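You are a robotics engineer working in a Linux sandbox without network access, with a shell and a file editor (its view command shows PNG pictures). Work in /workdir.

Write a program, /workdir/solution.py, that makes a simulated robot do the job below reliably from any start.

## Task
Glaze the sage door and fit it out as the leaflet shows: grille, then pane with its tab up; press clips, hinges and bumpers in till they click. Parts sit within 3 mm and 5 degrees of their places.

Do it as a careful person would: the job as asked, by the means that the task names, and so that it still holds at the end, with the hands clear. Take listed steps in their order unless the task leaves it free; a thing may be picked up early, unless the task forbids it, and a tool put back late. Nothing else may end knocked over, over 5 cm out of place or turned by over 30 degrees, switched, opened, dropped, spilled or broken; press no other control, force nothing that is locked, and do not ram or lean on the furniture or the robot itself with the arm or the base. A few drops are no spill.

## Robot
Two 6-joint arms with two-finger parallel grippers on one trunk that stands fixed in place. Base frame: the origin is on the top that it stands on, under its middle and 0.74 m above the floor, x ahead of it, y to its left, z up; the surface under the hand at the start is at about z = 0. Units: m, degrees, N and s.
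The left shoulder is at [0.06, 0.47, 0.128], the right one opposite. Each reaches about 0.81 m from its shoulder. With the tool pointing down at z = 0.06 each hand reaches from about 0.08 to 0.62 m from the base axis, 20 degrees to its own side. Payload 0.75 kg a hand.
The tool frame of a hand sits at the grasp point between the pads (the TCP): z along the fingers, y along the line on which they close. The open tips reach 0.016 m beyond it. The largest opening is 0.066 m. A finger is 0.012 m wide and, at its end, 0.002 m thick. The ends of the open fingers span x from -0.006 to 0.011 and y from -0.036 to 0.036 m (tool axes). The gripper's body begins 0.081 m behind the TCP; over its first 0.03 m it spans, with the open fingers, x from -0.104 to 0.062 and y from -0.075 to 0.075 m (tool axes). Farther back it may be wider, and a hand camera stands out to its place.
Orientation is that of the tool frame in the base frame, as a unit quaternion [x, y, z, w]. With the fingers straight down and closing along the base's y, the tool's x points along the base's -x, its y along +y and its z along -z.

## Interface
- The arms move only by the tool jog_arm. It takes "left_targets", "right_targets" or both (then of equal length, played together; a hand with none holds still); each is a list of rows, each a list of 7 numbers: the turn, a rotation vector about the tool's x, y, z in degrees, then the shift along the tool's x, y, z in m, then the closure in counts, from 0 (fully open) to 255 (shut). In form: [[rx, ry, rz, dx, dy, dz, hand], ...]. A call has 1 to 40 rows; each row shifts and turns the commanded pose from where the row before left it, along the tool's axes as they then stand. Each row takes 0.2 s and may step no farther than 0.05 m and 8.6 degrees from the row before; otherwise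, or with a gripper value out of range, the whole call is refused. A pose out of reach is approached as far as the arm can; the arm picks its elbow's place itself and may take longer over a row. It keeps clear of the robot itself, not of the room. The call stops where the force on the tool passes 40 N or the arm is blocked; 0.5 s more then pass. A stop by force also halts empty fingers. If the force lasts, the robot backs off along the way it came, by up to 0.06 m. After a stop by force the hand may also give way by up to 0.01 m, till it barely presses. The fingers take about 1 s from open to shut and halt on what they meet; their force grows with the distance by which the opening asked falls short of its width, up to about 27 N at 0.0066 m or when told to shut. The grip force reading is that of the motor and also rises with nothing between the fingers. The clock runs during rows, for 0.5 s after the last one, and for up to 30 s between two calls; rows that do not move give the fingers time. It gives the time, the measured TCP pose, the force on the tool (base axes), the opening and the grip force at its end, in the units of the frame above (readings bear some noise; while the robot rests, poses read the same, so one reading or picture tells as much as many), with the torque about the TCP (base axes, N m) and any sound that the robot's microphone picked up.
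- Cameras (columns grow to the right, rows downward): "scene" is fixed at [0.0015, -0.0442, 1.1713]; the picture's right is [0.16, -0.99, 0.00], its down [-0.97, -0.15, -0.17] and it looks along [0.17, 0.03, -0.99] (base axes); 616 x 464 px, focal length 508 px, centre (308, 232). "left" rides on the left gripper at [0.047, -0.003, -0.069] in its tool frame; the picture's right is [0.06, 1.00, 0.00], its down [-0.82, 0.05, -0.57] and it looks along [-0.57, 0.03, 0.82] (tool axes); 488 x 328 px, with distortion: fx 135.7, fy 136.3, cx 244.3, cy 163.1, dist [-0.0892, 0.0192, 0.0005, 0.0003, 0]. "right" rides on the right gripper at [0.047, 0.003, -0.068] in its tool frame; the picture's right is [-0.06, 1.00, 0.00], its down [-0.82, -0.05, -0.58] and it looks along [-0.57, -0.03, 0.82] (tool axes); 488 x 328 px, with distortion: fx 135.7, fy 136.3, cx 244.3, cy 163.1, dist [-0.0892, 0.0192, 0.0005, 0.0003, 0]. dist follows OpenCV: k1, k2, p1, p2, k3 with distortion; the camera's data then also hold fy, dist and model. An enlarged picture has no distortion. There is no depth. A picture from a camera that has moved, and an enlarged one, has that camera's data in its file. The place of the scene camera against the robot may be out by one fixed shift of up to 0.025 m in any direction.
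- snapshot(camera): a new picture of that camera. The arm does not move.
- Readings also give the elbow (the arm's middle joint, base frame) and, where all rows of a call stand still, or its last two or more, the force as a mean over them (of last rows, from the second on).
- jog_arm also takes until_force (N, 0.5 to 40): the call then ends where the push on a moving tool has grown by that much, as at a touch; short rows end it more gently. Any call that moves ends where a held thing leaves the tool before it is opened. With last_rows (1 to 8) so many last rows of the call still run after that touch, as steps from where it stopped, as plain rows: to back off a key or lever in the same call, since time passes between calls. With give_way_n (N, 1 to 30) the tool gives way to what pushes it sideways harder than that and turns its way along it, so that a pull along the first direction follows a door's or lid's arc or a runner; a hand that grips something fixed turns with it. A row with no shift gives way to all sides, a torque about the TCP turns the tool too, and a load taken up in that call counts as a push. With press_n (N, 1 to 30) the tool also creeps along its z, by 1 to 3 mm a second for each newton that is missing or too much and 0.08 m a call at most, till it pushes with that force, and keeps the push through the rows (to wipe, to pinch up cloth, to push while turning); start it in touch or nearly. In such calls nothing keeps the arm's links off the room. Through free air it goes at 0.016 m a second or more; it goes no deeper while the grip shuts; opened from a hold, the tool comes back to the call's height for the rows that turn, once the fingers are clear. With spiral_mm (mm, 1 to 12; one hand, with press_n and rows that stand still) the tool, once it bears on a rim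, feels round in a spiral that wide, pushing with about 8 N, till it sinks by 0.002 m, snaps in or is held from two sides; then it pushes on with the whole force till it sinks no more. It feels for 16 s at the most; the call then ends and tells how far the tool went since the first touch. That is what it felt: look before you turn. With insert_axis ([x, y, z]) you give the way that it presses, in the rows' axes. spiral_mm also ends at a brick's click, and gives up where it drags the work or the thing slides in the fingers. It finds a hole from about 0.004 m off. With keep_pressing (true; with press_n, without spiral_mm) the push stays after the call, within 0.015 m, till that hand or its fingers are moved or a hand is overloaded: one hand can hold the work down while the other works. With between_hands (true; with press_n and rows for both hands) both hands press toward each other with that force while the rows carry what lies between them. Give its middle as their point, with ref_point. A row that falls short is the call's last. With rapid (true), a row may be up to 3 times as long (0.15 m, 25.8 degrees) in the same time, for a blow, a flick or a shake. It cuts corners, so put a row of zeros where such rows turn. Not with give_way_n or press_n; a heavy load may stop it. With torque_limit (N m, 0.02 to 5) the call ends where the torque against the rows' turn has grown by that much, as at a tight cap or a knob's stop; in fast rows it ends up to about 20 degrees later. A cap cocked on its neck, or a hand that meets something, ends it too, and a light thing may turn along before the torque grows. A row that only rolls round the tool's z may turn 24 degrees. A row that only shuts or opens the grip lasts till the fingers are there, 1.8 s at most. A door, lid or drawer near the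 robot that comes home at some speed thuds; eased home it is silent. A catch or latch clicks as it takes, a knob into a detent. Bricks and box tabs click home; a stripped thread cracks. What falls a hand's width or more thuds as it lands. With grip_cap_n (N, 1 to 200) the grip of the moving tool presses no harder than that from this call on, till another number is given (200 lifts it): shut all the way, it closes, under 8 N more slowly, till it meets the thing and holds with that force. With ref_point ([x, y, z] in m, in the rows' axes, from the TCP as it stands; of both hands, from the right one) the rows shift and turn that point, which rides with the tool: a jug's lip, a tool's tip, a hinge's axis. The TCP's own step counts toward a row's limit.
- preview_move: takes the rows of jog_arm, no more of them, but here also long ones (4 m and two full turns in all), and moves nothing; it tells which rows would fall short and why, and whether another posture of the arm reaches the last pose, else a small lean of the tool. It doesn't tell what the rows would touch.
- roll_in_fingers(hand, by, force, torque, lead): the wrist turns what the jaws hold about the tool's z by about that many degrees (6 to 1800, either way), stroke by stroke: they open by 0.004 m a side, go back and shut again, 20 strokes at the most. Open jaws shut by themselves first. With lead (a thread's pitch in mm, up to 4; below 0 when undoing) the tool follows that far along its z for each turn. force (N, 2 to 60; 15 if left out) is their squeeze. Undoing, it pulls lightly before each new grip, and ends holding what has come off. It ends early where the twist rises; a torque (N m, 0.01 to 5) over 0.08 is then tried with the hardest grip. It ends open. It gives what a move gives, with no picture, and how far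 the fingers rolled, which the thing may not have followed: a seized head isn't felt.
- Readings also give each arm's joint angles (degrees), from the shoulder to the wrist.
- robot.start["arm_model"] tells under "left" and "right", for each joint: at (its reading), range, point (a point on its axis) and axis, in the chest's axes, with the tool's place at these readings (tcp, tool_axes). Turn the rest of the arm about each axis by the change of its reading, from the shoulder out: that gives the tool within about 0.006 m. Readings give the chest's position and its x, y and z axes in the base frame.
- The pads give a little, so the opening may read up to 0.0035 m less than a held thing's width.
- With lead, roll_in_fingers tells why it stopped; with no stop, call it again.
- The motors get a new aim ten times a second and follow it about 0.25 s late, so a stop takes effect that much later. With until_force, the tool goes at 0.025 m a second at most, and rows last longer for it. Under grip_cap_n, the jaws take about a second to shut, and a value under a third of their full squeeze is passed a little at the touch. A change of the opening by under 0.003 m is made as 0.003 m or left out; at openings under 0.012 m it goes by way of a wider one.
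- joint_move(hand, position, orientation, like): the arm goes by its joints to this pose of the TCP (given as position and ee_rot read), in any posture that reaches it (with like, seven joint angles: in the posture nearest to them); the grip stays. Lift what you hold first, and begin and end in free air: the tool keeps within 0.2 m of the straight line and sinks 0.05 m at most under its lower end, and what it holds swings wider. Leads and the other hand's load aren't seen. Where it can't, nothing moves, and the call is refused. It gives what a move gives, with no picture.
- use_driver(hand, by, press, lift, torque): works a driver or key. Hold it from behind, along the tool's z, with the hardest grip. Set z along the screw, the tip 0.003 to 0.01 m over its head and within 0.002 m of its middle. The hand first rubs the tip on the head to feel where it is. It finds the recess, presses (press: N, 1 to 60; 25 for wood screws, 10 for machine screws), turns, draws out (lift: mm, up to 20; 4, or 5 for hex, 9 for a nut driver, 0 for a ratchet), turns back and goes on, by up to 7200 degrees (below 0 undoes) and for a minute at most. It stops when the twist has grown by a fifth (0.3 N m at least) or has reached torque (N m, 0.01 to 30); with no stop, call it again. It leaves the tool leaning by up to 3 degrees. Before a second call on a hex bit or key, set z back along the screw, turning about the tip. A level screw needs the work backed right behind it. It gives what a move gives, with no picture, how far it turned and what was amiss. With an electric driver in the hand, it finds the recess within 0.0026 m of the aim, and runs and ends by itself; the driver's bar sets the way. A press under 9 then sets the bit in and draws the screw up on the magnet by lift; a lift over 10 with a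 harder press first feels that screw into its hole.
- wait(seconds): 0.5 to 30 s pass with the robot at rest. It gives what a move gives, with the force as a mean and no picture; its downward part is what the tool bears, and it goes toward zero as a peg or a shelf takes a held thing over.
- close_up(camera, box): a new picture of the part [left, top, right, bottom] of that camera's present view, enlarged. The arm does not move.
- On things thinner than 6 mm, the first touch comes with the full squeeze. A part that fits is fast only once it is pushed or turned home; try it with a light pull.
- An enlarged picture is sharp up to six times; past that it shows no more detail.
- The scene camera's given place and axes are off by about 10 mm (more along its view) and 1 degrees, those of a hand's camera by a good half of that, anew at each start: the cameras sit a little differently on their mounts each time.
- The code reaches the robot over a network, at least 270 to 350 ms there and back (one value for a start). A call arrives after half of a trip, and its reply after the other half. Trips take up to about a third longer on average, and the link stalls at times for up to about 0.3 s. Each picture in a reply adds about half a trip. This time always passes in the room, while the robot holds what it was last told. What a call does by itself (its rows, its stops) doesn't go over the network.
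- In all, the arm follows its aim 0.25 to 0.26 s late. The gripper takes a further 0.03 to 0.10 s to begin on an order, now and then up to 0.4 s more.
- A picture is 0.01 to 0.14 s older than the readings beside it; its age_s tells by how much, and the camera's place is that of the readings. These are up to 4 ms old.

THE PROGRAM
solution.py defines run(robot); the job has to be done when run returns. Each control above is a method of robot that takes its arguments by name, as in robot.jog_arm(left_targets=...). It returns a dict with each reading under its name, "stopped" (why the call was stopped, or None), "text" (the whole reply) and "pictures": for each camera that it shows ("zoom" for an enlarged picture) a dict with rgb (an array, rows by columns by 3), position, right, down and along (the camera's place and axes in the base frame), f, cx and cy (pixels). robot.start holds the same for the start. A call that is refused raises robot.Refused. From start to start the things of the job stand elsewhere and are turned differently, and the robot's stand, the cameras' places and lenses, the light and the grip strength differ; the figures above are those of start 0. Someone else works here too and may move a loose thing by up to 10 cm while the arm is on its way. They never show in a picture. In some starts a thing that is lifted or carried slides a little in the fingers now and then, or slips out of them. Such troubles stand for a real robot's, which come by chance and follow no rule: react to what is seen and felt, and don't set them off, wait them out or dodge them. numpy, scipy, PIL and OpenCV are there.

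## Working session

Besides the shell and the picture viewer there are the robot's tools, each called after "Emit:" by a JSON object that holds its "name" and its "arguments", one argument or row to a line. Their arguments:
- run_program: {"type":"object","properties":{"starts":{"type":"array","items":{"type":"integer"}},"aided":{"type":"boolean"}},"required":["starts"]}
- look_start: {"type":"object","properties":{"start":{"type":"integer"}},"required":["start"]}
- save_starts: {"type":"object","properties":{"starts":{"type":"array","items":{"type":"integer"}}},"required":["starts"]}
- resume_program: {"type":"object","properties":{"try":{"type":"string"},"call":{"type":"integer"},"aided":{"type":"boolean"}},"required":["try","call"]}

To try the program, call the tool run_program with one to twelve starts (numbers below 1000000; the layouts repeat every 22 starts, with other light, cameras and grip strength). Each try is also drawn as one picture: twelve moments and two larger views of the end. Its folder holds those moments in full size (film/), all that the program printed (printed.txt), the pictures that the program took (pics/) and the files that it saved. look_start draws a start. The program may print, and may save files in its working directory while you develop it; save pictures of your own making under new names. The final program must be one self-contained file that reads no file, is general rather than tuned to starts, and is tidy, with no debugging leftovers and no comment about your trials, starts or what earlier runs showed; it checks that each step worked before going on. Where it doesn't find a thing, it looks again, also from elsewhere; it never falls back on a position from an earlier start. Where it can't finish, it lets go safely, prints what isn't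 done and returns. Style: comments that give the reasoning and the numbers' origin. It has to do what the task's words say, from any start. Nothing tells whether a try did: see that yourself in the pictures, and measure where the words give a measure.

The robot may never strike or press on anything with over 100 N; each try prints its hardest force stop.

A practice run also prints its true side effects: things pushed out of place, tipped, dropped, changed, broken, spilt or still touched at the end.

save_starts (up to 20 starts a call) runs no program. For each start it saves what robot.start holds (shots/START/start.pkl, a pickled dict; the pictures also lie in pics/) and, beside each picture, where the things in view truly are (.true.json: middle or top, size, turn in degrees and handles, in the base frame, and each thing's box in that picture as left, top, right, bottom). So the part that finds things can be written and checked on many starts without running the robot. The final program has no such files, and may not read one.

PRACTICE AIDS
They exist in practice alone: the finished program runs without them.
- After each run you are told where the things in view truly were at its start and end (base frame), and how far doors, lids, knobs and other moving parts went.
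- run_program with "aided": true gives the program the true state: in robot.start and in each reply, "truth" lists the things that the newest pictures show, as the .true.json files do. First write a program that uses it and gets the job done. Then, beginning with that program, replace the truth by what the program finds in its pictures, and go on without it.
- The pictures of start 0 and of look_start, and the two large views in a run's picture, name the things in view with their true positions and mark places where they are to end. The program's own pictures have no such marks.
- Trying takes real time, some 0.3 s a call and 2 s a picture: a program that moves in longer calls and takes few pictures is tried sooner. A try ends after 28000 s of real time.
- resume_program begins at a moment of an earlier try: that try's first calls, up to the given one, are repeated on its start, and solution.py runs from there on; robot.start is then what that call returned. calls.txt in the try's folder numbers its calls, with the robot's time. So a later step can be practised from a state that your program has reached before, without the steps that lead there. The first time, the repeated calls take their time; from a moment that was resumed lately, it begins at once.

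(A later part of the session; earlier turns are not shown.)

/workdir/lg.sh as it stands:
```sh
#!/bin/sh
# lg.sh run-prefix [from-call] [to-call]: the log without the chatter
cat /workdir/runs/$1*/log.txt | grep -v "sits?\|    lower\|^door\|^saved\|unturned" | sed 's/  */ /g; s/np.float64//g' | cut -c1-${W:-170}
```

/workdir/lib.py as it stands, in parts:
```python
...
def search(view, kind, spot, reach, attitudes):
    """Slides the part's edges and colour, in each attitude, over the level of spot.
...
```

Emit:
{"name": "run_program", "arguments": {
  "starts": [47,50,52,58]
}}

```text
start 47: the program ran to its end; ended at 998 s after 372 calls; force stops 0; side effects: none; picture: runs/031_start47/film.png
truly, at the start (base frame, m): glazing grille middle [0.384, 0.417, 0.025], turned 11.0 degrees; acrylic pane middle [0.35, 0.59, 0.036], turned 11.0 degrees; glazing clip middle [0.203, -0.406, 0.009], turned 45.0 degrees; glazing clip middle [0.14, -0.248, 0.009], turned -102.0 degrees; glazing clip middle [0.357, -0.119, 0.009], turned 51.0 degrees; glazing clip middle [0.424, -0.265, 0.018], turned 60.0 degrees; press-in hinge middle [0.333, -0.319, 0.023], turned -117.0 degrees; press-in hinge middle [0.155, -0.157, 0.015], turned 88.0 degrees; stem bumper middle [0.14, -0.217, 0.006], turned -96.0 degrees; sage door middle [0.335, 0.095, 0.04], turned -90.0 degrees; fittings board middle [0.315, -0.24, 0.014], turned -90.0 degrees; leaflet middle [0.643, 0.154, 0.133], turned -88.0 degrees
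truly, at the end (base frame, m): glazing grille middle [0.335, 0.095, 0.041], turned 90.0 degrees; acrylic pane middle [0.336, 0.094, 0.06], turned 90.0 degrees; glazing clip middle [0.235, -0.47, 0.009], turned 8.0 degrees; glazing clip middle [0.336, 0.219, 0.05], turned 152.0 degrees; glazing clip middle [0.295, 0.02, 0.061], turned -174.0 degrees; glazing clip middle [0.415, 0.095, 0.05], turned -75.0 degrees; press-in hinge middle [0.333, -0.319, 0.023], turned -117.0 degrees; press-in hinge middle [0.155, -0.157, 0.015], turned 88.0 degrees; stem bumper middle [0.14, -0.217, 0.006], turned -96.0 degrees; glazing rest middle [0.367, 0.503, 0.011], turned -79.0 degrees; fittings board middle [0.315, -0.24, 0.014], turned -90.0 degrees; sage door middle [0.336, 0.094, 0.04], turned -90.0 degrees
Trying again, as the clip isn't where it was.
Trying again, as the clip isn't where it was.
Trying again, as the clip isn't where it was.
ading(at - arm.shoulder) + swing, tilt)
    ~~~~~~~~~~~~~~^^^^^^^^^^^^^^^^^^^^^^^^^^^^^^^^^^^^^^^^^^^^^^^^^^^^^^^^^^^^^^^^^^^^^^^^^^^^^^^^^
  File "solution.py", line 1119, in look_from
    raise OutOfReach(f"the {arm.side} arm can't look there")
<run_path>.OutOfReach: the left arm can't look there

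Not in place: clip, clip, hinge, hinge, bumper, bumper 372 calls 186 s cpu

start 50: the program ran to its end; ended at 2774 s after 1047 calls; force stops 0; side effects: none; picture: runs/031_start50/film.png
truly, at the start (base frame, m): glazing grille middle [0.351, 0.322, 0.025], turned 6.0 degrees; acrylic pane middle [0.334, 0.497, 0.036], turned 6.0 degrees; glazing clip middle [0.353, -0.456, 0.009], turned 113.0 degrees; glazing clip middle [0.141, -0.339, 0.009], turned 26.0 degrees; glazing clip middle [0.3, -0.237, 0.018], turned -14.0 degrees; glazing clip middle [0.225, -0.479, 0.009], turned -80.0 degrees; press-in hinge middle [0.45, -0.351, 0.016], turned 105.0 degrees; press-in hinge middle [0.098, -0.174, 0.014], turned -163.0 degrees; stem bumper middle [0.353, -0.112, 0.018], turned 114.0 degrees; stem bumper middle [0.027, -0.217, 0.006], turned 123.0 degrees; sage door middle [0.335, -0.005, 0.04], turned -90.0 degrees; fittings board middle [0.315, -0.34, 0.014], turned -90.0 degrees; leaflet middle [0.64, -0.051, 0.133], turned -83.0 degrees
truly, at the end (base frame, m): glazing grille middle [0.335, -0.006, 0.041], turned 90.0 degrees; acrylic pane middle [0.333, -0.004, 0.06], turned 90.0 degrees; glazing clip middle [0.334, 0.12, 0.05], turned 8.0 degrees; glazing clip middle [0.255, -0.005, 0.05], turned -33.0 degrees; glazing clip middle [0.414, -0.005, 0.05], turned -164.0 degrees; glazing clip middle [0.334, -0.129, 0.05], turned -78.0 degrees; press-in hinge middle [0.455, 0.095, 0.057], turned -90.0 degrees; press-in hinge middle [0.457, -0.104, 0.043], turned -89.0 degrees; stem bumper middle [0.239, -0.1, 0.057], turned 38.0 degrees; stem bumper middle [0.027, -0.217, 0.006], turned 123.0 degrees; glazing rest middle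 [0.342, 0.409, 0.011], turned -84.0 degrees; fittings board middle [0.315, -0.34, 0.014], turned -90.0 degrees
Trying again, as the left arm met something on its way.
.look_for(part)
    ~~~~~~~~~~~~~^^^^^^
  File "solution.py", line 1799, in look_for
    self.find([part.kind], spot)
    ~~~~~~~~~^^^^^^^^^^^^^^^^^^^
  File "solution.py", line 1443, in find
    raise Trouble(f"a {kind.name} is nowhere to be seen")
<run_path>.Trouble: a hinge is nowhere to be seen

Not in place: hinge, bumper, bumper 1047 calls 373 s cpu

start 52: the program ran to its end; ended at 643 s after 289 calls; force stops 0; side effects: none; picture: runs/031_start52/film.png
truly, at the start (base frame, m): glazing grille middle [0.238, 0.218, 0.025], turned -18.0 degrees; acrylic pane middle [0.291, 0.385, 0.036], turned -18.0 degrees; glazing clip middle [0.117, -0.151, 0.009], turned -121.0 degrees; glazing clip middle [0.189, -0.317, 0.009], turned -21.0 degrees; glazing clip middle [0.311, -0.557, 0.009], turned 113.0 degrees; glazing clip middle [0.223, -0.603, 0.009], turned 30.0 degrees; press-in hinge middle [0.033, -0.291, 0.014], turned 54.0 degrees; press-in hinge middle [0.386, -0.482, 0.023], turned -178.0 degrees; stem bumper middle [0.232, -0.361, 0.015], turned 170.0 degrees; glazing rest middle [0.265, 0.301, 0.011], turned -108.0 degrees; sage door middle [0.335, -0.105, 0.04], turned -90.0 degrees; fittings board middle [0.315, -0.44, 0.014], turned -90.0 degrees
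truly, at the end (base frame, m): glazing grille middle [0.337, -0.107, 0.041], turned 90.0 degrees; acrylic pane middle [0.336, -0.107, 0.06], turned 90.0 degrees; glazing clip middle [0.117, -0.151, 0.009], turned -121.0 degrees; glazing clip middle [0.336, 0.019, 0.05], turned 161.0 degrees; glazing clip middle [0.415, -0.106, 0.05], turned 113.0 degrees; glazing clip middle [0.338, -0.231, 0.055], turned 30.0 degrees; press-in hinge middle [0.033, -0.291, 0.014], turned 54.0 degrees; press-in hinge middle [0.386, -0.482, 0.023], turned -178.0 degrees; stem bumper middle [0.232, -0.361, 0.015], turned 170.0 degrees; fittings board middle [0.315, -0.44, 0.014], turned -90.0 degrees; glazing rest middle [0.265, 0.301, 0.011], turned -108.0 degrees; sage door middle [0.336, -0.106, 0.04], turned -90.0 degrees
Trying again, as the clip isn't where it was.
ding(at - arm.shoulder) + swing, tilt)
    ~~~~~~~~~~~~~~^^^^^^^^^^^^^^^^^^^^^^^^^^^^^^^^^^^^^^^^^^^^^^^^^^^^^^^^^^^^^^^^^^^^^^^^^^^^^^^^^
  File "solution.py", line 1119, in look_from
    raise OutOfReach(f"the {arm.side} arm can't look there")
<run_path>.OutOfReach: the right arm can't look there

Not in place: clip, clip, hinge, hinge, bumper, bumper 289 calls 49 s cpu

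start 58: the program ran to its end; ended at 927 s after 408 calls; force stops 0; side effects: none; picture: runs/031_start58/film.png
truly, at the start (base frame, m): glazing grille middle [0.392, 0.359, 0.025], turned 5.0 degrees; acrylic pane middle [0.378, 0.534, 0.036], turned 5.0 degrees; glazing clip middle [0.239, -0.191, 0.009], turned 53.0 degrees; glazing clip middle [0.451, -0.198, 0.012], turned -161.0 degrees; glazing clip middle [0.364, -0.403, 0.018], turned -58.0 degrees; glazing clip middle [0.353, -0.321, 0.018], turned 125.0 degrees; press-in hinge middle [0.159, -0.07, 0.014], turned 6.0 degrees; press-in hinge middle [0.049, -0.313, 0.014], turned -100.0 degrees; stem bumper middle [0.389, -0.326, 0.015], turned 71.0 degrees; sage door middle [0.335, 0.045, 0.04], turned -90.0 degrees; fittings board middle [0.344, -0.315, 0.014], turned -97.0 degrees; leaflet middle [0.642, -0.058, 0.133], turned -82.0 degrees
truly, at the end (base frame, m): glazing grille middle [0.336, 0.044, 0.041], turned 90.0 degrees; acrylic pane middle [0.335, 0.043, 0.06], turned 90.0 degrees; glazing clip middle [0.239, -0.191, 0.009], turned 53.0 degrees; glazing clip middle [0.451, -0.198, 0.012], turned -161.0 degrees; glazing clip middle [0.364, -0.403, 0.018], turned -58.0 degrees; glazing clip middle [0.359, -0.311, 0.018], turned 124.0 degrees; press-in hinge middle [0.159, -0.07, 0.014], turned 6.0 degrees; press-in hinge middle [0.049, -0.313, 0.014], turned -100.0 degrees; stem bumper middle [0.387, -0.325, 0.016], turned 156.0 degrees; glazing rest middle [0.385, 0.446, 0.011], turned -85.0 degrees; fittings board middle [0.345, -0.315, 0.014], turned -97.0 degrees
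Trying again, as the clip isn't in the fingers as it was.
Trying again, as the clip isn't in the fingers as it was.
Trying again, as the clip isn't in the fingers as it was.
Trying again, as the clip isn't in the fingers as it was.
Trying again, as the clip isn't in the fingers as it was.
Trying again, as the clip isn't in the fingers as it was.
Trying again, as the clip isn't in the fingers as it was.
Trying again, as the clip isn't in the fingers as it was.
Trying again, as the clip isn't in the fingers as it was.
Trying again, as the clip isn't in the fingers as it was.
Trying again, as the clip isn't in the fingers as it was.
Trying again, as the clip isn't in the fingers as it was.
 call last):
  File "solution.py", line 1965, in run
    job.work()
    ~~~~~~~~^^
  File "solution.py", line 1890, in work
    self.fill(seat)
    ~~~~~~~~~^^^^^^
  File "solution.py", line 1875, in fill
    raise Trouble(f"a {kind.name} doesn't go home")
<run_path>.Trouble: a clip doesn't go home

Not in place: clip, clip, clip, clip, hinge, hinge, bumper, bumper 408 calls 66 s cpu
```

```bash
cd /workdir; grep -h "^leaflet" runs/031*/log.txt; W=150 ./lg.sh 031_start47 | sed -n '/^SEAT clip/,$p' | grep -v "round it\|before press\|lined up\| door\|push" | head -90
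```

```text
leaflet 0.804 [640.94 159.66   0.  ] -87.490
leaflet 0.847 [643.6  -47.06   0.  ] -82.351
leaflet 0.875 [ 641.06 -108.75    0.  ] -81.615
leaflet 0.902 [649.46 -54.72   0.  ] -82.070
SEAT clip [79.5 0. ]
LEG clip right 172 costs 0.562 0.564 [ 427.3 -262.9 17.5 0. 0. 0. ] tilts [30, 30] w 0.024 to [ 415.2 97.3 50. -135. 0. 0. ] True
 approach 175 0.856 [0.12 0.16 0.51 0.48 0.61 0.35]
 approach 177 0.891 [-0.2 0.11 -0.43 0.29 -0.25 -0. ]
 gripped 181 21.900 [ 0.39 -0.47 -0.88 0.01 0.02 -0.03]
 in hand 183 0.707 0.756 [ 0.1 0.06 0.54 0.04 -4.65 0.11] w 21.900
 in hand 186 0.409 0.929 [-0.04 -0.05 0.85 0.01 0.37 -0. ] w 21.900
 hole 1.000 12 [ 0.65 -0.89 -0.34]
 peck 192 [ 0.93 1.27 -0.36] [0.23 0.65 0.18] [1. 1.2 6.8] 
 peck 195 [-0.11 0.12 -2.89] [ 0.14 0.09 -0.26] [-3.1 -7. -0.9] 
 in 197 [-0.85 -0.17 0.94 0.3 0.26 -0.42]
SEAT clip [ 0. 124.5]
LEG clip right 208 costs 0.063 0.063 [ 143.2 -247.7 8.6 15. 0. 0. ] tilts [10, 10] w 0.024 to [301.4 20.3 57.4 -90. 0. 0. ] False
 approach 211 0.853 [-0.1 0.03 -0.18 0.14 -0.15 0. ]
 approach 213 0.920 [-0.08 -0.15 0.55 -0.19 -2.09 0. ]
 gripped 217 22.100 [-0.52 0.63 0.94 0.07 -0.22 0.18]
 in hand 219 0.737 0.884 [ 0.35 -0.04 -0.19 0.02 -2.84 -0. ] w 22.100
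 in hand 221 0.333 0.930 [-0.22 0.4 -0.05 -0.3 5.24 0.13] w 22.100
 put 224 [-0.99 -0.37 -0.02 0.01 0.17 -0.09]
 examine clip 228 0.767 [ 301.8 21. 57.2 0.7 2.5 -118.4]
 examine clip 230 0.730 [301.4 21.2 57. 17.8 2.7 -88.7]
 examined clip [((0.77), (0.74)), ((0.73), (0.77))] [ 301.6 21.1 57.2 2.5 2.6 -105.2]
LEG clip left 230 costs 0.000 0.000 [301.5 20.9 57.2 0. 0. 0. ] tilts [0, 0] w 0.024 to [334.6 221.1 50. 0. 0. 0. ] True
 approach 233 0.755 [ 0.08 -0.11 0.31 0.33 -2.85 0.12]
 approach 235 0.689 [-0.2 -0.13 0.2 0.7 -3.32 1.36]
 gripped 239 22.200 [ 0.18 0.48 1.33 -0.14 0.06 -0.14]
 in hand 241 0.472 0.698 [ 0.97 0.06 -0.39 -0.01 -4.12 0.23] w 22.200
 in hand 243 0.565 0.833 [ 0.66 0.04 -0.51 -0.29 -4.3 -0. ] w 22.200
 hole 0.750 9 [ 0.4 -0.7 -0.19]
 peck 249 [ 0.26 0.31 -5.5 ] [-0.23 -0.08 -0.07] [-1.3 1.2 0.4] 
 in 251 [ 0.92 -0.28 0.91 -0.23 -0.08 -0.07]
SEAT clip [ 0. -124.5]
LEG clip right 261 costs 0.562 0.562 [ 207.1 -405.2 8.6 15. 0. 0. ] tilts [30, 30] w 0.024 to [ 336.8 -27.9 50. -135. 0. 0. ] True
 approach 264 0.799 [-0.12 -0.14 0.05 -0.17 0.21 -0.6 ]
 approach 266 0.000 [0. 0. 0. 0. 0. 0.]
TROUBLE 266 the clip isn't where it was
 examine clip 270 0.000 [ 191.8 -389.7 8.6 0. 0. 0. ]
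scan 272 [ 0.21 -0.41 0.01] [('clip', (0.68), 239, -467, 10)]
 examine clip 274 0.822 [ 239.2 -469. 9.2 180. 179.2 -10.1]
 examine clip 276 0.674 [ 239.2 -468.9 9.2 175.1 179.4 78.4]
 examined clip [((0.82), (0.66)), ((0.67), (0.83))] [ 239.2 -468.9 9.2 175.3 179.4 19.4]
LEG clip right 276 costs 1.000 1.381 [ 358.9 -117.6 8.9 -75. 180. 0. ] tilts [40, 47] w 0.024 to [301.4 20.2 61.2 90.5 93. 90.5] False
 approach 278 0.410 [ 0.32 0.54 -0.04 0.04 -0.1 -0.07]
TROUBLE 278 the clip isn't where it was
 examine clip 282 0.782 [ 358.8 -117.7 9. 180. 179. 37.1]
 examine clip 284 0.605 [ 358.6 -117.8 8.8 179.4 179.4 117.8]
 examined clip [((0.78), (0.6)), ((0.6), (0.79))] [ 358.7 -117.7 8.9 179.6 179.4 60.6]
LEG clip right 284 costs 1.000 1.381 [ 358.7 -117.7 8.9 -75. 180. 0. ] tilts [40, 47] w 0.024 to [301.4 20.2 61.2 90.5 93. 90.5] False
 approach 286 0.438 [ 0.23 0.35 -0.52 0.02 -0.25 2.32]
 approach 288 0.391 [-0.03 -0.12 0.35 0.02 -0.12 0.09]
TROUBLE 288 the clip isn't where it was
 examine clip 292 0.736 [ 359.1 -117.5 9.4 180. 178.6 49.2]
 examine clip 294 0.607 [ 358.7 -117.9 9. 179.3 179.2 118.5]
 examined clip [((0.74), (0.6)), ((0.61), (0.74))] [ 358.9 -117.7 9.2 179.9 179. 75. ]
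LEG clip right 294 costs 1.000 1.381 [ 358.9 -117.6 9.2 -75. 180. 0. ] tilts [40, 47] w 0.024 to [301.4 20.2 61.2 90.5 93. 90.5] False
 approach 296 0.431 [-0.03 0.46 -0.22 0.06 -0.11 1.81]
 approach 298 0.413 [ 0.54 0.02 0.23 0.02 -0.05 0.2 ]
 gripped 310 22.200 [-1.38 -1.21 -0.01 0.31 -0.42 -0.1 ]
 in hand 312 0.413 0.766 [-1.32 -0.01 0.42 -0.2 -0.42 0.11] w 22.200
 in hand 314 0.446 0.727 [ 0.01 0.26 0.27 -0.07 -0.2 0.11] w 22.200
 put 316 [-0.76 0.15 0.85 0.08 0.02 -0.15]
 examine clip 320 0.538 [ 296.7 21.6 59.7 -131. 94. 88.6]
 examine clip 322 0.481 [ 296.2 21.4 60.5 -146.6 93.9 88.7]
 examined clip [((0.54), (0.48)), ((0.48), (0.52))] [ 296.5 21.5 60.3 -135.1 93.9 88.7]
scan 324 [0.3 0.02 0.06] []
scan 326 [ 0.28 -0.06 0.01] []
scan 329 [0.28 0.12 0.01] [('clip', (0.45), 346, 235, 13), ('clip', (0.54), 271, 212, 9)]
scan 332 [ 0.46 -0.06 0.01] []
scan 335 [0.46 0.12 0.01] [('clip', (0.43), 317, 236, 13)]
scan 338 [ 0.1 -0.06 0.01] [('clip', (0.35), 164, -170, 14)]
scan 341 [0.1 0.12 0.01] []
scan 344 [ 0.28 -0.24 0.01] []
scan 347 [0.28 0.3 0.01] []
scan 350 [ 0.46 -0.24 0.01] []
scan 353 [0.46 0.3 0.01] []
scan 356 [ 0.1 -0.24 0.01] []
scan 359 [0.1 0.3 0.01] []
scan 362 [ 0.28 -0.42 0.01] []
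scan 365 [0.28 0.48 0.01] []
scan 367 [ 0.46 -0.42 0.01] []
 examine clip 370 0.000 [286.6 196.2 8.9 0. 0. 0. ]
Traceback (most recent call last):
 File "solution.py", line 1965, in run
 job.work()
 ~~~~~~~~^^
 File "solution.py", line 1890, in work
 self.fill(seat)
 ~~~~~~~~~^^^^^^
 File "solution.py", line 1874, in fill
 self.look_for(part)
```

```bash
cd /workdir && nproc && python3 - <<'EOF'
import glob,os,time,re
for d in ['029_start22','030_start22','031_start47','031_start50','031_start52','031_start58']:
    T={int(l.split()[0]):float(l.split()[1]) for l in open(f'runs/{d}/calls.txt') if l[0].isdigit()}
    F=sorted((int(re.search(r'/v(\d+)_',f).group(1)),os.path.getmtime(f)) for f in glob.glob(f'runs/{d}/v*.pkl'))
    print(d,[(n,round(T[n]),time.strftime('%H:%M:%S',time.gmtime(t))) for n,t in F[::max(1,len(F)//5)]+F[-1:]])
EOF
ls -la --time-style=full-iso runs/031_start47 | head -8; tail -3 runs/031_start47/mycalls.txt | cut -c1-200
```

```text
2
029_start22 [(218, 491, '04:13:27'), (264, 570, '04:15:00'), (315, 688, '04:17:03'), (348, 767, '04:18:24'), (407, 910, '04:21:27'), (440, 985, '04:22:56'), (449, 1004, '04:23:17')]
030_start22 [(458, 1040, '04:55:22'), (472, 1070, '04:56:18'), (476, 1084, '04:56:42'), (484, 1096, '04:57:07'), (488, 1106, '04:57:32'), (501, 1133, '04:58:39')]
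031_start47 [(61, 139, '05:04:51'), (101, 237, '05:07:24'), (159, 365, '05:10:15'), (245, 626, '05:17:55'), (320, 854, '05:23:40'), (370, 991, '05:26:59')]
031_start50 [(55, 116, '05:04:13'), (310, 748, '05:20:20'), (538, 1273, '05:33:19'), (705, 1781, '05:43:02'), (874, 2256, '05:51:10'), (1039, 2752, '05:59:52'), (1045, 2766, '06:00:05')]
031_start52 [(55, 113, '05:04:16'), (85, 182, '05:06:09'), (113, 256, '05:08:09'), (146, 337, '05:09:53'), (202, 470, '05:13:11'), (279, 622, '05:17:51'), (287, 638, '05:18:13')]
031_start58 [(55, 118, '05:04:17'), (99, 230, '05:07:10'), (176, 419, '05:11:20'), (257, 588, '05:15:59'), (332, 750, '05:19:44'), (406, 920, '05:23:27'), (406, 920, '05:23:27')]
total 61508
drwxr-xr-x  4 agent agent    4096 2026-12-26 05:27:57.838144009 +0000 .
drwxr-xr-x 57 agent agent    4096 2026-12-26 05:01:20.842076650 +0000 ..
-rw-r--r--  1 agent agent    7407 1970-01-01 00:00:00.000000000 +0000 calls.txt
drwxr-xr-x  2 agent agent    4096 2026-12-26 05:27:57.810144007 +0000 film
-rw-r--r--  1 agent agent 1470806 1970-01-01 00:00:00.000000000 +0000 film.png
-rw-r--r--  1 agent agent   18174 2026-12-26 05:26:59.542141550 +0000 log.txt
-rw-r--r--  1 agent agent   56357 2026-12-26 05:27:08.463575616 +0000 mycalls.txt
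370 close_up {'camera': 'left', 'box': [205, 71, 290, 127]} 
371 jog_arm {'left_targets': 18} t=995.9 p=[0.3482, 0.4668, 0.235] F=[1.7, 0.2, 0.9] w=0.0 g=24.0 stop=None {"left joints allow a turn about the tool's z of": [170.0, -170.0]}
372 jog_arm {'right_targets': 4} t=997.6 p=[0.339, -0.4749, 0.2337] F=[-1.0, -0.1, -0.6] w=0.0362 g=0.0 stop=None {"right joints allow a turn about the tool's z of": [170.0, -170.0]}
```

```bash
cd /workdir; W=150 ./lg.sh 031_start58 | sed -n '/^SEAT clip/,$p' | head -24; echo; W=150 ./lg.sh 031_start52 | sed -n '/^SEAT clip \[ 0. -124/,$p' | head -30; echo;  W=150 ./lg.sh 031_start50 | sed -n '/^SEAT hinge/,$p' | grep -v "^scan" | head -70; grep -v "stop=None\|close_up" runs/031_start50/mycalls.txt | cut -c1-600
```

```text
SEAT clip [79.5 0. ]
LEG clip right 158 costs 0.250 0.250 [ 359.7 -318.9 17.7 0. 0. 0. ] tilts [20, 20] w 0.024 to [ 420.9 47.2 50. -105. 0. 0. ] True
 approach 161 0.892 [-2.22 1.34 1.54 -0.09 -1. 0. ]
 approach 163 0.857 [-0.56 0.26 0.8 2.73 -1.7 -0. ]
 round it 166 [-0.57 1.01 -0.9 -0.36 -0.34 0.11] [-0.4 0.1 -0.7]
 gripped 167 21.800 [-0.48 1.01 -0.86 -0.36 -0.34 0.11]
 in hand 169 0.740 1.000 [ 0.1 1.32 -0.1 -0.68 -3.36 0.13] w 21.800
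TROUBLE 169 the clip isn't in the fingers as it was
 examine clip 176 0.861 [ 358.6 -317.6 18. -0. 0.5 -118.6]
 examine clip 178 0.760 [ 360.3 -318.8 17.9 -5.1 2.5 -79.8]
 examined clip [((0.86), (0.76)), ((0.76), (0.86))] [ 359.4 -318.1 17.7 -5.3 1.7 -81.3]
LEG clip right 178 costs 0.250 0.250 [ 359.4 -318.2 17.7 0. 0. 0. ] tilts [20, 20] w 0.024 to [ 420.9 47.2 50. -105. 0. 0. ] True
 approach 180 0.905 [-2.16 0.99 1.55 0.01 -0.95 -0. ]
 approach 182 0.879 [-0.25 0.38 0.35 2.24 -1.92 -0. ]
 round it 185 [ 0.15 -0.04 0.55 0.23 0.04 -0.02] [-1.9 -0.2 -0.8]
 gripped 186 21.900 [-0.03 0.17 0.48 0.1 0.05 0.08]
 in hand 188 0.723 1.000 [-0.06 1.11 0.2 -0.62 -2.51 0.13] w 21.900
TROUBLE 188 the clip isn't in the fingers as it was
 examine clip 195 0.853 [ 358.5 -316. 17.9 0. 0.3 -131.1]
 examine clip 197 0.742 [ 360.6 -317.5 17.9 -2.2 2. -80.6]
 examined clip [((0.85), (0.74)), ((0.74), (0.87))] [ 359.5 -316.6 17.7 -2.3 1.4 -79.4]
LEG clip right 197 costs 0.250 0.250 [ 359.5 -316.8 17.7 0. 0. 0. ] tilts [20, 20] w 0.024 to [ 420.9 47.2 50. -105. 0. 0. ] True
 approach 199 0.900 [-2.16 1.17 1.55 0.22 -0.87 0. ]
 approach 201 0.878 [-0.21 0.24 0.8 2.77 -1.38 -0. ]

SEAT clip [ 0. -124.5]
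LEG clip right 250 costs 0.141 0.141 [ 224.3 -600.3 9.4 0. 0. 0. ] tilts [15, 15] w 0.024 to [ 333.7 -225.6 50. 0. 0. 0. ] True
 approach 252 0.858 [ 0.17 0.05 -0.36 0.73 1.64 0.01]
 approach 254 0.815 [ 0.12 -0.11 0.22 -0.3 -0.38 -0. ]
 round it 257 [ 0.56 -0.13 -0.72 0.1 0.09 0.03] [-1.3 1. 0.2]
 gripped 258 22.000 [ 0.46 -0.23 -0.75 0.1 0.09 0.03]
 in hand 260 0.734 0.886 [ 0.11 -0.02 0.33 -0.12 -2.72 -0. ] w 22.000
 in hand 262 0.511 0.698 [-0.22 -0.37 1.27 -0.58 -5.58 0.14] w 22.000
 door 264 0.972 171 [ 0.93 -0.76 -0.02]
 hole 1.000 12 [ 0.96 -0.79 -0.02]
 lined up 266 [ 0.34 0.08 13.36 -0.17 -0.01 0.17]
 peck 270 [ 4.45 -0.21 -2.28] [ 0.78 -0.83 -0.38] [-0.4 -2.1 11.9] 
 in 273 [ 3.85 -0.14 4.8 1.47 -1.17 -0.41]
LEG clip right 275 costs 0.000 0.000 [ 338.4 -226.7 54.8 0. 0. 0. ] tilts [0, 0] w 0.024 to [ 333.7 -225.6 50. 0. 0. 0. ] True
 approach 277 0.509 [ -0.18 -0.37 1.12 -1.12 -12.13 1.24]
 approach 279 0.372 [ 0.08 0.05 -2.09 -0.55 -0.26 0.53]
TROUBLE 279 the clip isn't where it was
 examine clip 283 0.557 [ 337.8 -226.7 56.6 -0. 2. -84.7]
 examine clip 285 0.475 [ 338. -225.4 59.2 -74.1 40.1 -65.6]
 examined clip [((0.56), (0.5)), ((0.47), (0.41))] [ 338.1 -226.6 55.1 -3.2 6.5 -38.4]
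scan 287 [ 0.34 -0.23 0.05] [('clip', (0.59), 424, -86, 16)]
Traceback (most recent call last):
 File "solution.py", line 1965, in run
 job.work()
 ~~~~~~~~^^
 File "solution.py", line 1890, in work
 self.fill(seat)
 ~~~~~~~~~^^^^^^
 File "solution.py", line 1874, in fill
 self.look_for(part)

SEAT hinge [ 97.5 100. ]
LEG hinge right 340 costs 1.242 1.051 [ 475. -348.9 16. -164.6 11. -172. ] tilts [19, 9] w 0.016 to [305. 45. 65.3 89.6 21. 89.6] False
 approach 342 0.753 [ 0.12 -0.2 -1.42 0.51 -1.62 -0.41]
 approach 344 0.802 [-0.04 -0.27 0.35 -0.17 0.94 -0.05]
 round it 347 [ 1.06 -0.38 0.19 -0.02 0.24 0.06] [ 0.9 -0.3 -0.6]
 gripped 348 17.100 [ 1.04 -0.46 -0.04 -0.02 0.24 0.07]
 in hand 350 0.648 0.648 [ 0.01 0.13 0.24 -0.39 1.72 0.25] w 17.100
 in hand 352 0.661 0.661 [ 0.22 -0.45 -0.22 0.25 -0.32 -0.49] w 17.100
 put 355 [ 0.03 -1.13 0.17 -0.15 -0.33 -0.19]
 examine hinge 360 0.641 [306.8 45.9 65.8 88.9 19.2 90.3]
 examine hinge 362 0.661 [306.5 45.5 66.1 90.1 21. 86.2]
 examined hinge [(0.64, 0.67), (0.66, 0.63)] [306.7 45.7 65.9 89.5 20.2 88.1]
LEG hinge left 362 costs 0.067 0.063 [306.7 45.7 65.9 89.5 20.2 88.1] tilts [10, 10] w 0.016 to [437.8 91.8 50. -0.4 0. 0. ] True
 approach 364 0.660 [-0.01 -0.14 -0.1 -0.09 0.22 -0.07]
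 approach 366 0.735 [-0.07 -0.12 -0.3 -0.68 0.28 -0.57]
 round it 370 [-0.61 0.65 0.42 -0.08 0. -0.02] [-0.6 0.5 -1.4]
 gripped 371 17.100 [-0.9 0.16 0.35 0.08 -0.16 -0. ]
 in hand 373 0.695 0.695 [-0.01 0.02 0.13 0.22 -0.36 0.18] w 17.100
TROUBLE 374 the left arm met something on its way
 examine hinge 379 0.350 [455.2 72.8 96.7 83.7 26. 124.1]
 examine hinge 381 0.302 [440.9 119.2 94.6 -84.9 26.1 -31.6]
 examined hinge [(0.35, 0.34), (0.3, 0.21)] [454.8 73.7 95.7 82.6 28.6 125. ]
 examine hinge 385 0.795 [396.4 56. 67.8 39.6 32.9 38.9]
 examine hinge 387 0.717 [396.2 56.3 66.8 40.5 33.5 38.3]
 examined hinge [(0.79, 0.69), (0.72, 0.78)] [396.2 56.1 67.4 40.2 33.2 38.2]
LEG hinge left 387 costs 0.214 0.141 [396.2 56.1 67.4 40.2 33.2 38.2] tilts [18, 15] w 0.016 to [437.8 91.8 50. -0.4 0. 0. ] True
 approach 389 0.708 [ 0.18 -0.02 0.16 -1.7 -0.36 -1.29]
 approach 391 0.803 [ 0.08 0.18 -0.3 0.62 -0.12 0.87]
 round it 396 [-0.13 -0.57 -0.03 0.35 -0.05 0.31] [ 2.3 -1.2 0.9]
 gripped 397 17.300 [-0.15 -0.59 -0.05 0.35 -0.05 0.31]
 in hand 399 0.716 0.716 [ 0.21 0.81 -0.09 0.9 -0.48 0.64] w 17.300
 in hand 401 0.659 0.659 [-0.23 -0.44 0.57 -0.19 0.89 -0.1 ] w 17.300
 door 403 0.916 196 [-0.78 0.15 -0.19]
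 hole 0.887 47 [-0.85 0.12 -0.19]
 lined up 405 [-0.4 -1.67 15.9 -0.13 0.09 -0.21]
 peck 407 [-0.16 0.32 -2.78] [-0.19 -0.36 0.09] [-1.4 2. -3.4] 
 in 409 [ 0.08 0.57 2.14 -0.45 -0.8 0.13]
 before press left 413 0.000 0.669 [ 0.3 0.17 -0.65 -0.49 -1.23 -0.19]
 push 24 417 [-1.53 1.08 18.49] [439.27 90.93 75. ] 
 push 30 418 [-1.52 -0.15 31.57] [438.82 91.01 74.21] snap
SEAT hinge [ 97.5 -100. ]
LEG hinge right 420 costs 1.849 0.016 [ 95. -151.5 16.2 -73.5 21.4 -72.5] tilts [26, 5] w 0.016 to [ 436.6 -108.2 50. -0.4 0. 0. ] True
 approach 423 0.786 [ 0.42 -0.01 -0.4 -1.06 -4.83 -0.01]
 approach 425 0.681 [-0.15 -0.14 0.34 -0.15 2.93 -0.1 ]
 round it 428 [-0.45 -0.13 -0.31 0.08 0.07 -0.23] [-0.3 0.7 -0.2]
 gripped 429 17.100 [-0.07 0.41 -0.62 -0.17 0.07 0.13]
 in hand 431 0.569 0.569 [-0.35 -0.24 1.54 0.19 -7.28 -0.36] w 17.100
 in hand 433 0.520 0.520 [-0.52 -0.06 -2.58 -0.34 -1.58 0.04] w 17.100
 door 435 0.895 171 [-1.21 -0.46 -0.63]
 hole 0.643 9 [-1.21 -0.46 -0.63]
 lined up 437 [-0. 0.83 12.28 0.18 0.38 -0.16]
 peck 439 [-0.21 0.91 -2.28] [ 0.3 0.17 -0.07] [2.4 2.8 6.7] 
 in 441 [ 2.16 1.02 5.47 0.83 -0.14 -0.41]
 before press right 445 0.000 0.285 [-1.15 -0.29 2.12 -3.19 4.49 0.31]
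 examine hinge 447 0.272 [ 435.4 -107.8 58.5 -7.9 4.1 -88.5]
 examine hinge 481 0.601 [207.9 -45.4 22.4 89.8 2.4 -12.9]
 examine hinge 483 0.556 [219.6 4.6 33.5 -89.9 15.6 176.1]
 examined hinge [(0.6, 0.36), (0.56, 0.15)] [208. -45.4 19.5 89.8 1.9 34.8]
 examine hinge 485 0.343 [465.5 24.7 22.3 -88.9 21.4 -50.1]
 examine hinge 487 0.435 [473.8 37. 16.9 -90.8 8.7 160.3]
 examined hinge [(0.34, 0.36), (0.44, 0.45)] [473.1 35.7 17.8 -90.8 8.1 142.1]
 examine hinge 489 0.249 [ 473.1 -184.4 13.1 89.5 7.6 10.1]
 examine hinge 491 0.393 [ 295.4 -185.4 37. -0.3 1.9 49.4]
 examine hinge 493 0.401 [ 305. -195.1 42.4 -1.7 8.9 116.5]
 examined hinge [(0.39, 0.29), (0.4, 0.24)] [ 295.7 -185. 36.3 -0.3 0.9 65.3]
 examine hinge 495 0.315 [ 384.7 -185.3 14.1 179.5 4.1 104.8]
 examine hinge 497 0.218 [ 374.4 -179.6 19.5 -170.6 29.1 -119.6]
 examined hinge [(0.31, 0.22), (0.22, 0.16)] [ 384.3 -186.2 14. -179.9 7.6 99.8]
 examine hinge 499 0.478 [ 471.3 11.6 36.6 -89.1 16.6 -110.5]
 examine hinge 501 0.386 [ 473.7 7.9 52.4 -89.8 25.4 -171.3]
206 jog_arm {'left_targets': 4, 'until_force': 1.5} t=524.7 p=[0.336, 0.0039, 0.0765] F=[-0.7, 1.5, -2.3] w=0.0011 g=27.8 stop=stopped in row 2 (left hand): the force on the tool changed by as much as was asked; the commanded pose now lies on the row's line, as far along as the tool got {"left joints allow a turn about the tool's z of": [320.0, -20.0], 'stopped in row 2 (left hand)': "the force on the tool changed by as much as was asked; the commanded pose now lies on the row's line, as far along as the tool got", 'text': ["left joints allow a turn about the tool's z of: [320.0, -20.0]", "sto
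374 jog_arm {'left_targets': 18} t=876.3 p=[0.4217, 0.0837, 0.1186] F=[-1.2, 1.3, -0.8] w=0.0 g=21.5 stop=stopped in row 11 (left hand): the held thing left the tool; the commanded pose is now the measured one {"left joints allow a turn about the tool's z of": [240.0, -100.0], 'stopped in row 11 (left hand)': 'the held thing left the tool; the commanded pose is now the measured one', 'text': ["left joints allow a turn about the tool's z of: [240.0, -100.0]", 'stopped in row 11 (left hand): the held thing left the tool; the commanded pose is now the measured one']}
```

```bash
cd /workdir && cat show.py; python3 show.py 3 0.8 'runs/031_start58/v169*' 'runs/031_start52/v26[02]*' 'runs/031_start47/v18[36]*' 'runs/031_start47/v221*' 'runs/031_start50/v42[35]*' 'runs/031_start50/v43[13]*' 'runs/031_start50/v445*' 'runs/031_start50/v399*'
```

```text
import sys
from vw import *
import lib
SH=dict(grille=GRILLE,pane=PANE,clip=CLIP,bumper=BUMPER,hinge=HINGE)
def overlay(v,k=1):
    m=[]; sh=[s for n,s in SH.items() if n in v.name]
    T=v.d.get('T')
    if T is not None:
        e=DOOR_FACE if (v.name.endswith('5') or 'door' in v.name or not sh) else sh[0].edges(apply(inv(T),v.camera[:3,3]))
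        uv=v.pixels(e[:,:3],T); m=[(uv[v.shows(uv)],(255,0,0))]
    return draw(v,m,k)
if __name__=='__main__':
    V=[v for p in sys.argv[3:] for v in loads(p)]
    sheet([overlay(v) for v in V],int(sys.argv[1]),scale=float(sys.argv[2]))
```

View /workdir/tmp/a.png

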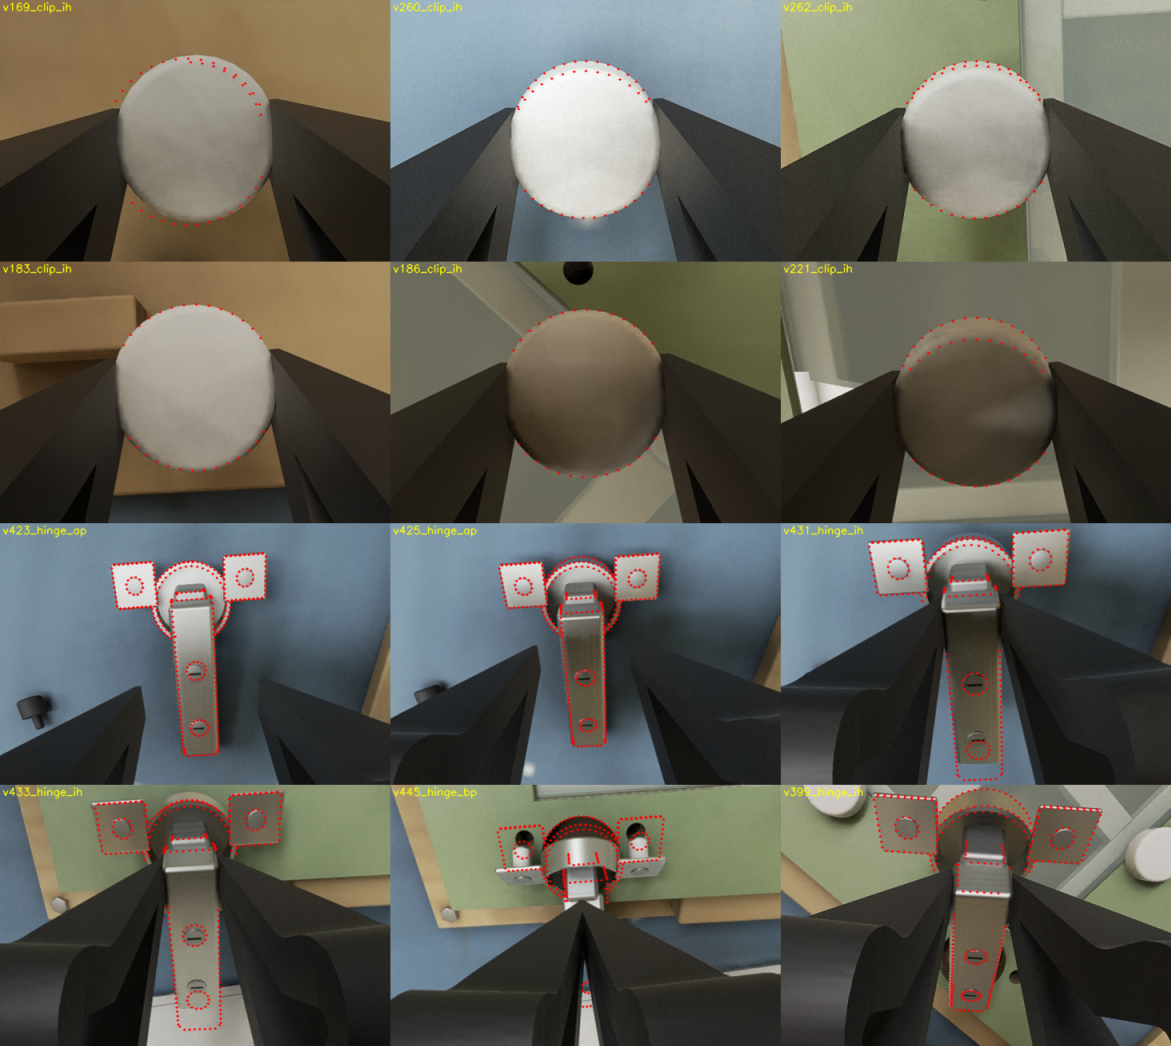

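```bash
cd /workdir && cat runs/029*/log.txt runs/030*/log.txt runs/031*/log.txt | sed 's/  */ /g' | grep -B4 "^ peck" | grep " lower\|peck" | cut -c1-60 | awk '{printf "%s | ", $0; if ($1=="peck") print ""}' | sed 's/ lower [0-9]*//g; s/\.000//g' | cut -c1-220; ls runs/031_start58/pics | head -30; grep "^door" runs/031_start58/log.txt | sed 's/  */ /g' | cut -c1-120
```

```text
 0 2.125 [2. 1.4 0.4] |  2.125 1.748 [-1.2 -1.7 0.8] |  peck 234 [ 0.89 0.49 -1.75] [ 0.27 -0.1 0.02] [-1.2 -1.7 0. | 
 0 2.625 [ 0.6 0.8 -1.2] |  2.625 0.041 [-1.5 -1.4 -0.1] |  peck 237 [-0.24 -0.24 -3.46] [ 0.26 -0.1 -0.19] [-1.5 -1.4  | 
 0 2.542 [ 2.1 3.7 -0.4] |  2.542 -0.258 [-1.8 -2.2 -2.5] |  peck 268 [-0.12 -0.43 -3.75] [ 0.03 -0.26 -0.04] [-1.8 -2.2 | 
 0 5.371 [-0.2 0.9 -0.5] |  3 3.176 [ 0.8 0.7 -1.3] |  6 -1.136 [-2.4 3.2 -2.6] |  peck 357 [-0.03 0.35 -4.66] [-0.25 -0.37 -0.01] [-2.4 3.2 - | 
 0 3.636 [-0.3 -0.1 -0.6] |  3 0.732 [ 2.2 -0.9 -3.3] |  peck 390 [-0.33 -0.52 -2.79] [ 0.23 -0.25 -0.05] [ 2.2 -0.9 | 
 0 0.109 [0. 0.7 0.5] |  peck 443 [-0.08 -0.33 -3.39] [0.15 0.04 0.1 ] [0. 0.7 0.5]  | 
 0 3.796 [-2.1 -1.1 3.8] |  3 3.603 [-1.3 -2.7 8.9] |  peck 492 [0.14 2.19 0.06] [-0.3 -0.89 -0.14] [-1.3 -2.7 8.9 | 
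 0 2.767 [-1.3 -2.8 2.4] |  2.767 0.858 [-2.3 -3.3 2. ] |  peck 495 [ 0.4 0.41 -2.65] [-0.28 -0.16 0.16] [-2.3 -3.3 2. | 
 0 3.654 [-0.6 -0.9 0.3] |  3 3.146 [1. 1.2 6.8] |  peck 192 [ 0.93 1.27 -0.36] [0.23 0.65 0.18] [1. 1.2 6.8]  | 
 0 3.256 [-3.2 -6.7 -0.1] |  3 0.612 [-3.1 -7. -0.9] |  peck 195 [-0.11 0.12 -2.89] [ 0.14 0.09 -0.26] [-3.1 -7. -0 | 
 0 3.110 [-2. 4.4 3.3] |  3 -1.996 [-1.3 1.2 0.4] |  peck 249 [ 0.26 0.31 -5.5 ] [-0.23 -0.08 -0.07] [-1.3 1.2 0 | 
 0 -2.030 [5.1 5.6 0.7] |  peck 230 [ 0.3 -0.23 -5.53] [ 0.16 -0.29 0.06] [5.1 5.6 0.7 | 
 0 2.576 [ 0. -1.9 1.6] |  2.576 2.534 [-3.1 -5.6 4.6] |  peck 262 [ 0.87 0.46 -0.98] [ 0.15 0.4 -0.05] [-3.1 -5.6 4. | 
 0 -0.694 [-0.6 -0.5 -0.9] |  peck 264 [-0.57 -1.01 -4.19] [-0.08 0.01 0.12] [-0.6 -0.5 - | 
 0 2.841 [0.4 1. 0.4] |  2.841 0.978 [1.5 1.1 2.3] |  peck 295 [ 0.93 0.36 -2.51] [ 0.47 -0.29 -0.14] [1.5 1.1 2. | 
 0 3.770 [3.8 4.3 1. ] |  3 0.649 [ 1.8 2. -0.2] |  peck 326 [ 0.22 -0.15 -2.85] [ 0.14 -0.14 -0.06] [ 1.8 2. - | 
 0 2.665 [ 0.2 -0.9 -0.4] |  2.665 0.747 [-1.4 2. -3.4] |  peck 407 [-0.16 0.32 -2.78] [-0.19 -0.36 0.09] [-1.4 2. -3. | 
 0 1.201 [6.1 4.3 8.2] |  2 1.202 [2.4 2.8 6.7] |  peck 439 [-0.21 0.91 -2.28] [ 0.3 0.17 -0.07] [2.4 2.8 6.7] | 
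 0 3.463 [ 0.2 -0.6 -0.9] |  3 2.663 [-2.1 -1.1 -0.6] |  5.663 0.758 [-1.3 -3.3 -0.8] |  peck 207 [-0.2 -0.18 -2.74] [ 0.25 -0.42 0.09] [-1.3 -3.3 - | 
 0 -1.754 [-1.1 -2.1 -1.2] |  peck 237 [-0.68 -0. -5.25] [ 0.05 -0.23 0.23] [-1.1 -2.1 -1 | 
 0 4.221 [ 0.7 0.7 11. ] |  3 3.138 [ 4.1 0.7 11.9] |  6 1.599 [ 1.5 -0.8 12.1] |  8 1.208 [-0.4 -2.1 11.9] |  peck 270 [ 4.45 -0.21 -2.28] [ 0.78 -0.83 -0.38] [-0.4 -2.1 | 
000_left.json
000_left.png
000_right.json
000_right.png
000_scene.json
000_scene.png
004_zoom.json
004_zoom.png
006_zoom.json
006_zoom.png
008_zoom.json
008_zoom.png
012_zoom.json
012_zoom.png
014_zoom.json
014_zoom.png
017_zoom.json
017_zoom.png
020_zoom.json
020_zoom.png
022_zoom.json
022_zoom.png
025_zoom.json
025_zoom.png
027_zoom.json
027_zoom.png
030_zoom.json
030_zoom.png
032_zoom.json
032_zoom.png
door left 18 share 0.996 459 mm [6.64 0.4 2.82] deg [-0.92 5.72 -0.76]
door left 20 share 0.981 473 mm [-0.37 -1.3 0.64] deg [-0.22 0.13 -0.02]
door left 22 share 0.985 386 mm [-0.05 -0.42 0.17] deg [-0.06 0.44 0.06]
door left 24 share 0.997 320 mm [-1.68 -0.67 -0.13] deg [-0.17 -0.02 -0.05]
door left 26 share 0.989 270 mm [ 0.13 -0.11 0.24] deg [-0.05 -0.17 0.01]
door left 28 share 0.981 411 mm [ 0.45 1.04 -0.25] deg [ 0.07 -0.02 0.11]
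door left 30 share 0.984 313 mm [-0.27 -0.1 -0.37] deg [-0.09 -0.07 0.07]
door left 32 share 0.943 500 mm [-1.09 -0.11 0.34] deg [ 0.01 0.09 -0.21]
door left 34 share 0.958 363 mm [ 0.72 -0.22 -0.19] deg [-0.04 0.1 0.03]
door right 37 share 0.992 372 mm [-19.79 -13.29 -4.27] deg [-0.65 -0.31 -4.93]
door right 39 share 0.998 438 mm [ 0.46 -1.48 -0.19] deg [-0.18 -0.28 -0.1 ]
door right 41 share 0.980 401 mm [ 2.51 -1.44 0.37] deg [-0.14 0.15 -0.09]
door right 43 share 0.993 300 mm [-1.43 2.99 -0.92] deg [-0.35 -0.32 -0.01]
door right 45 share 1.000 256 mm [ 1.16 2.02 -1.2 ] deg [-0.66 -0.05 -0.09]
door right 47 share 0.933 333 mm [-1.06 -2.65 -2.14] deg [0.18 0.34 0.01]
door right 49 share 0.996 240 mm [-1.91 3.18 0.48] deg [-0.38 0.24 0.03]
door right 51 share 0.924 440 mm [-0.13 -0.5 0.72] deg [0.26 0.08 0.03]
door right 53 share 0.986 340 mm [ 2.92 -0.55 0.95] deg [ 0.05 0.91 -0.02]
```

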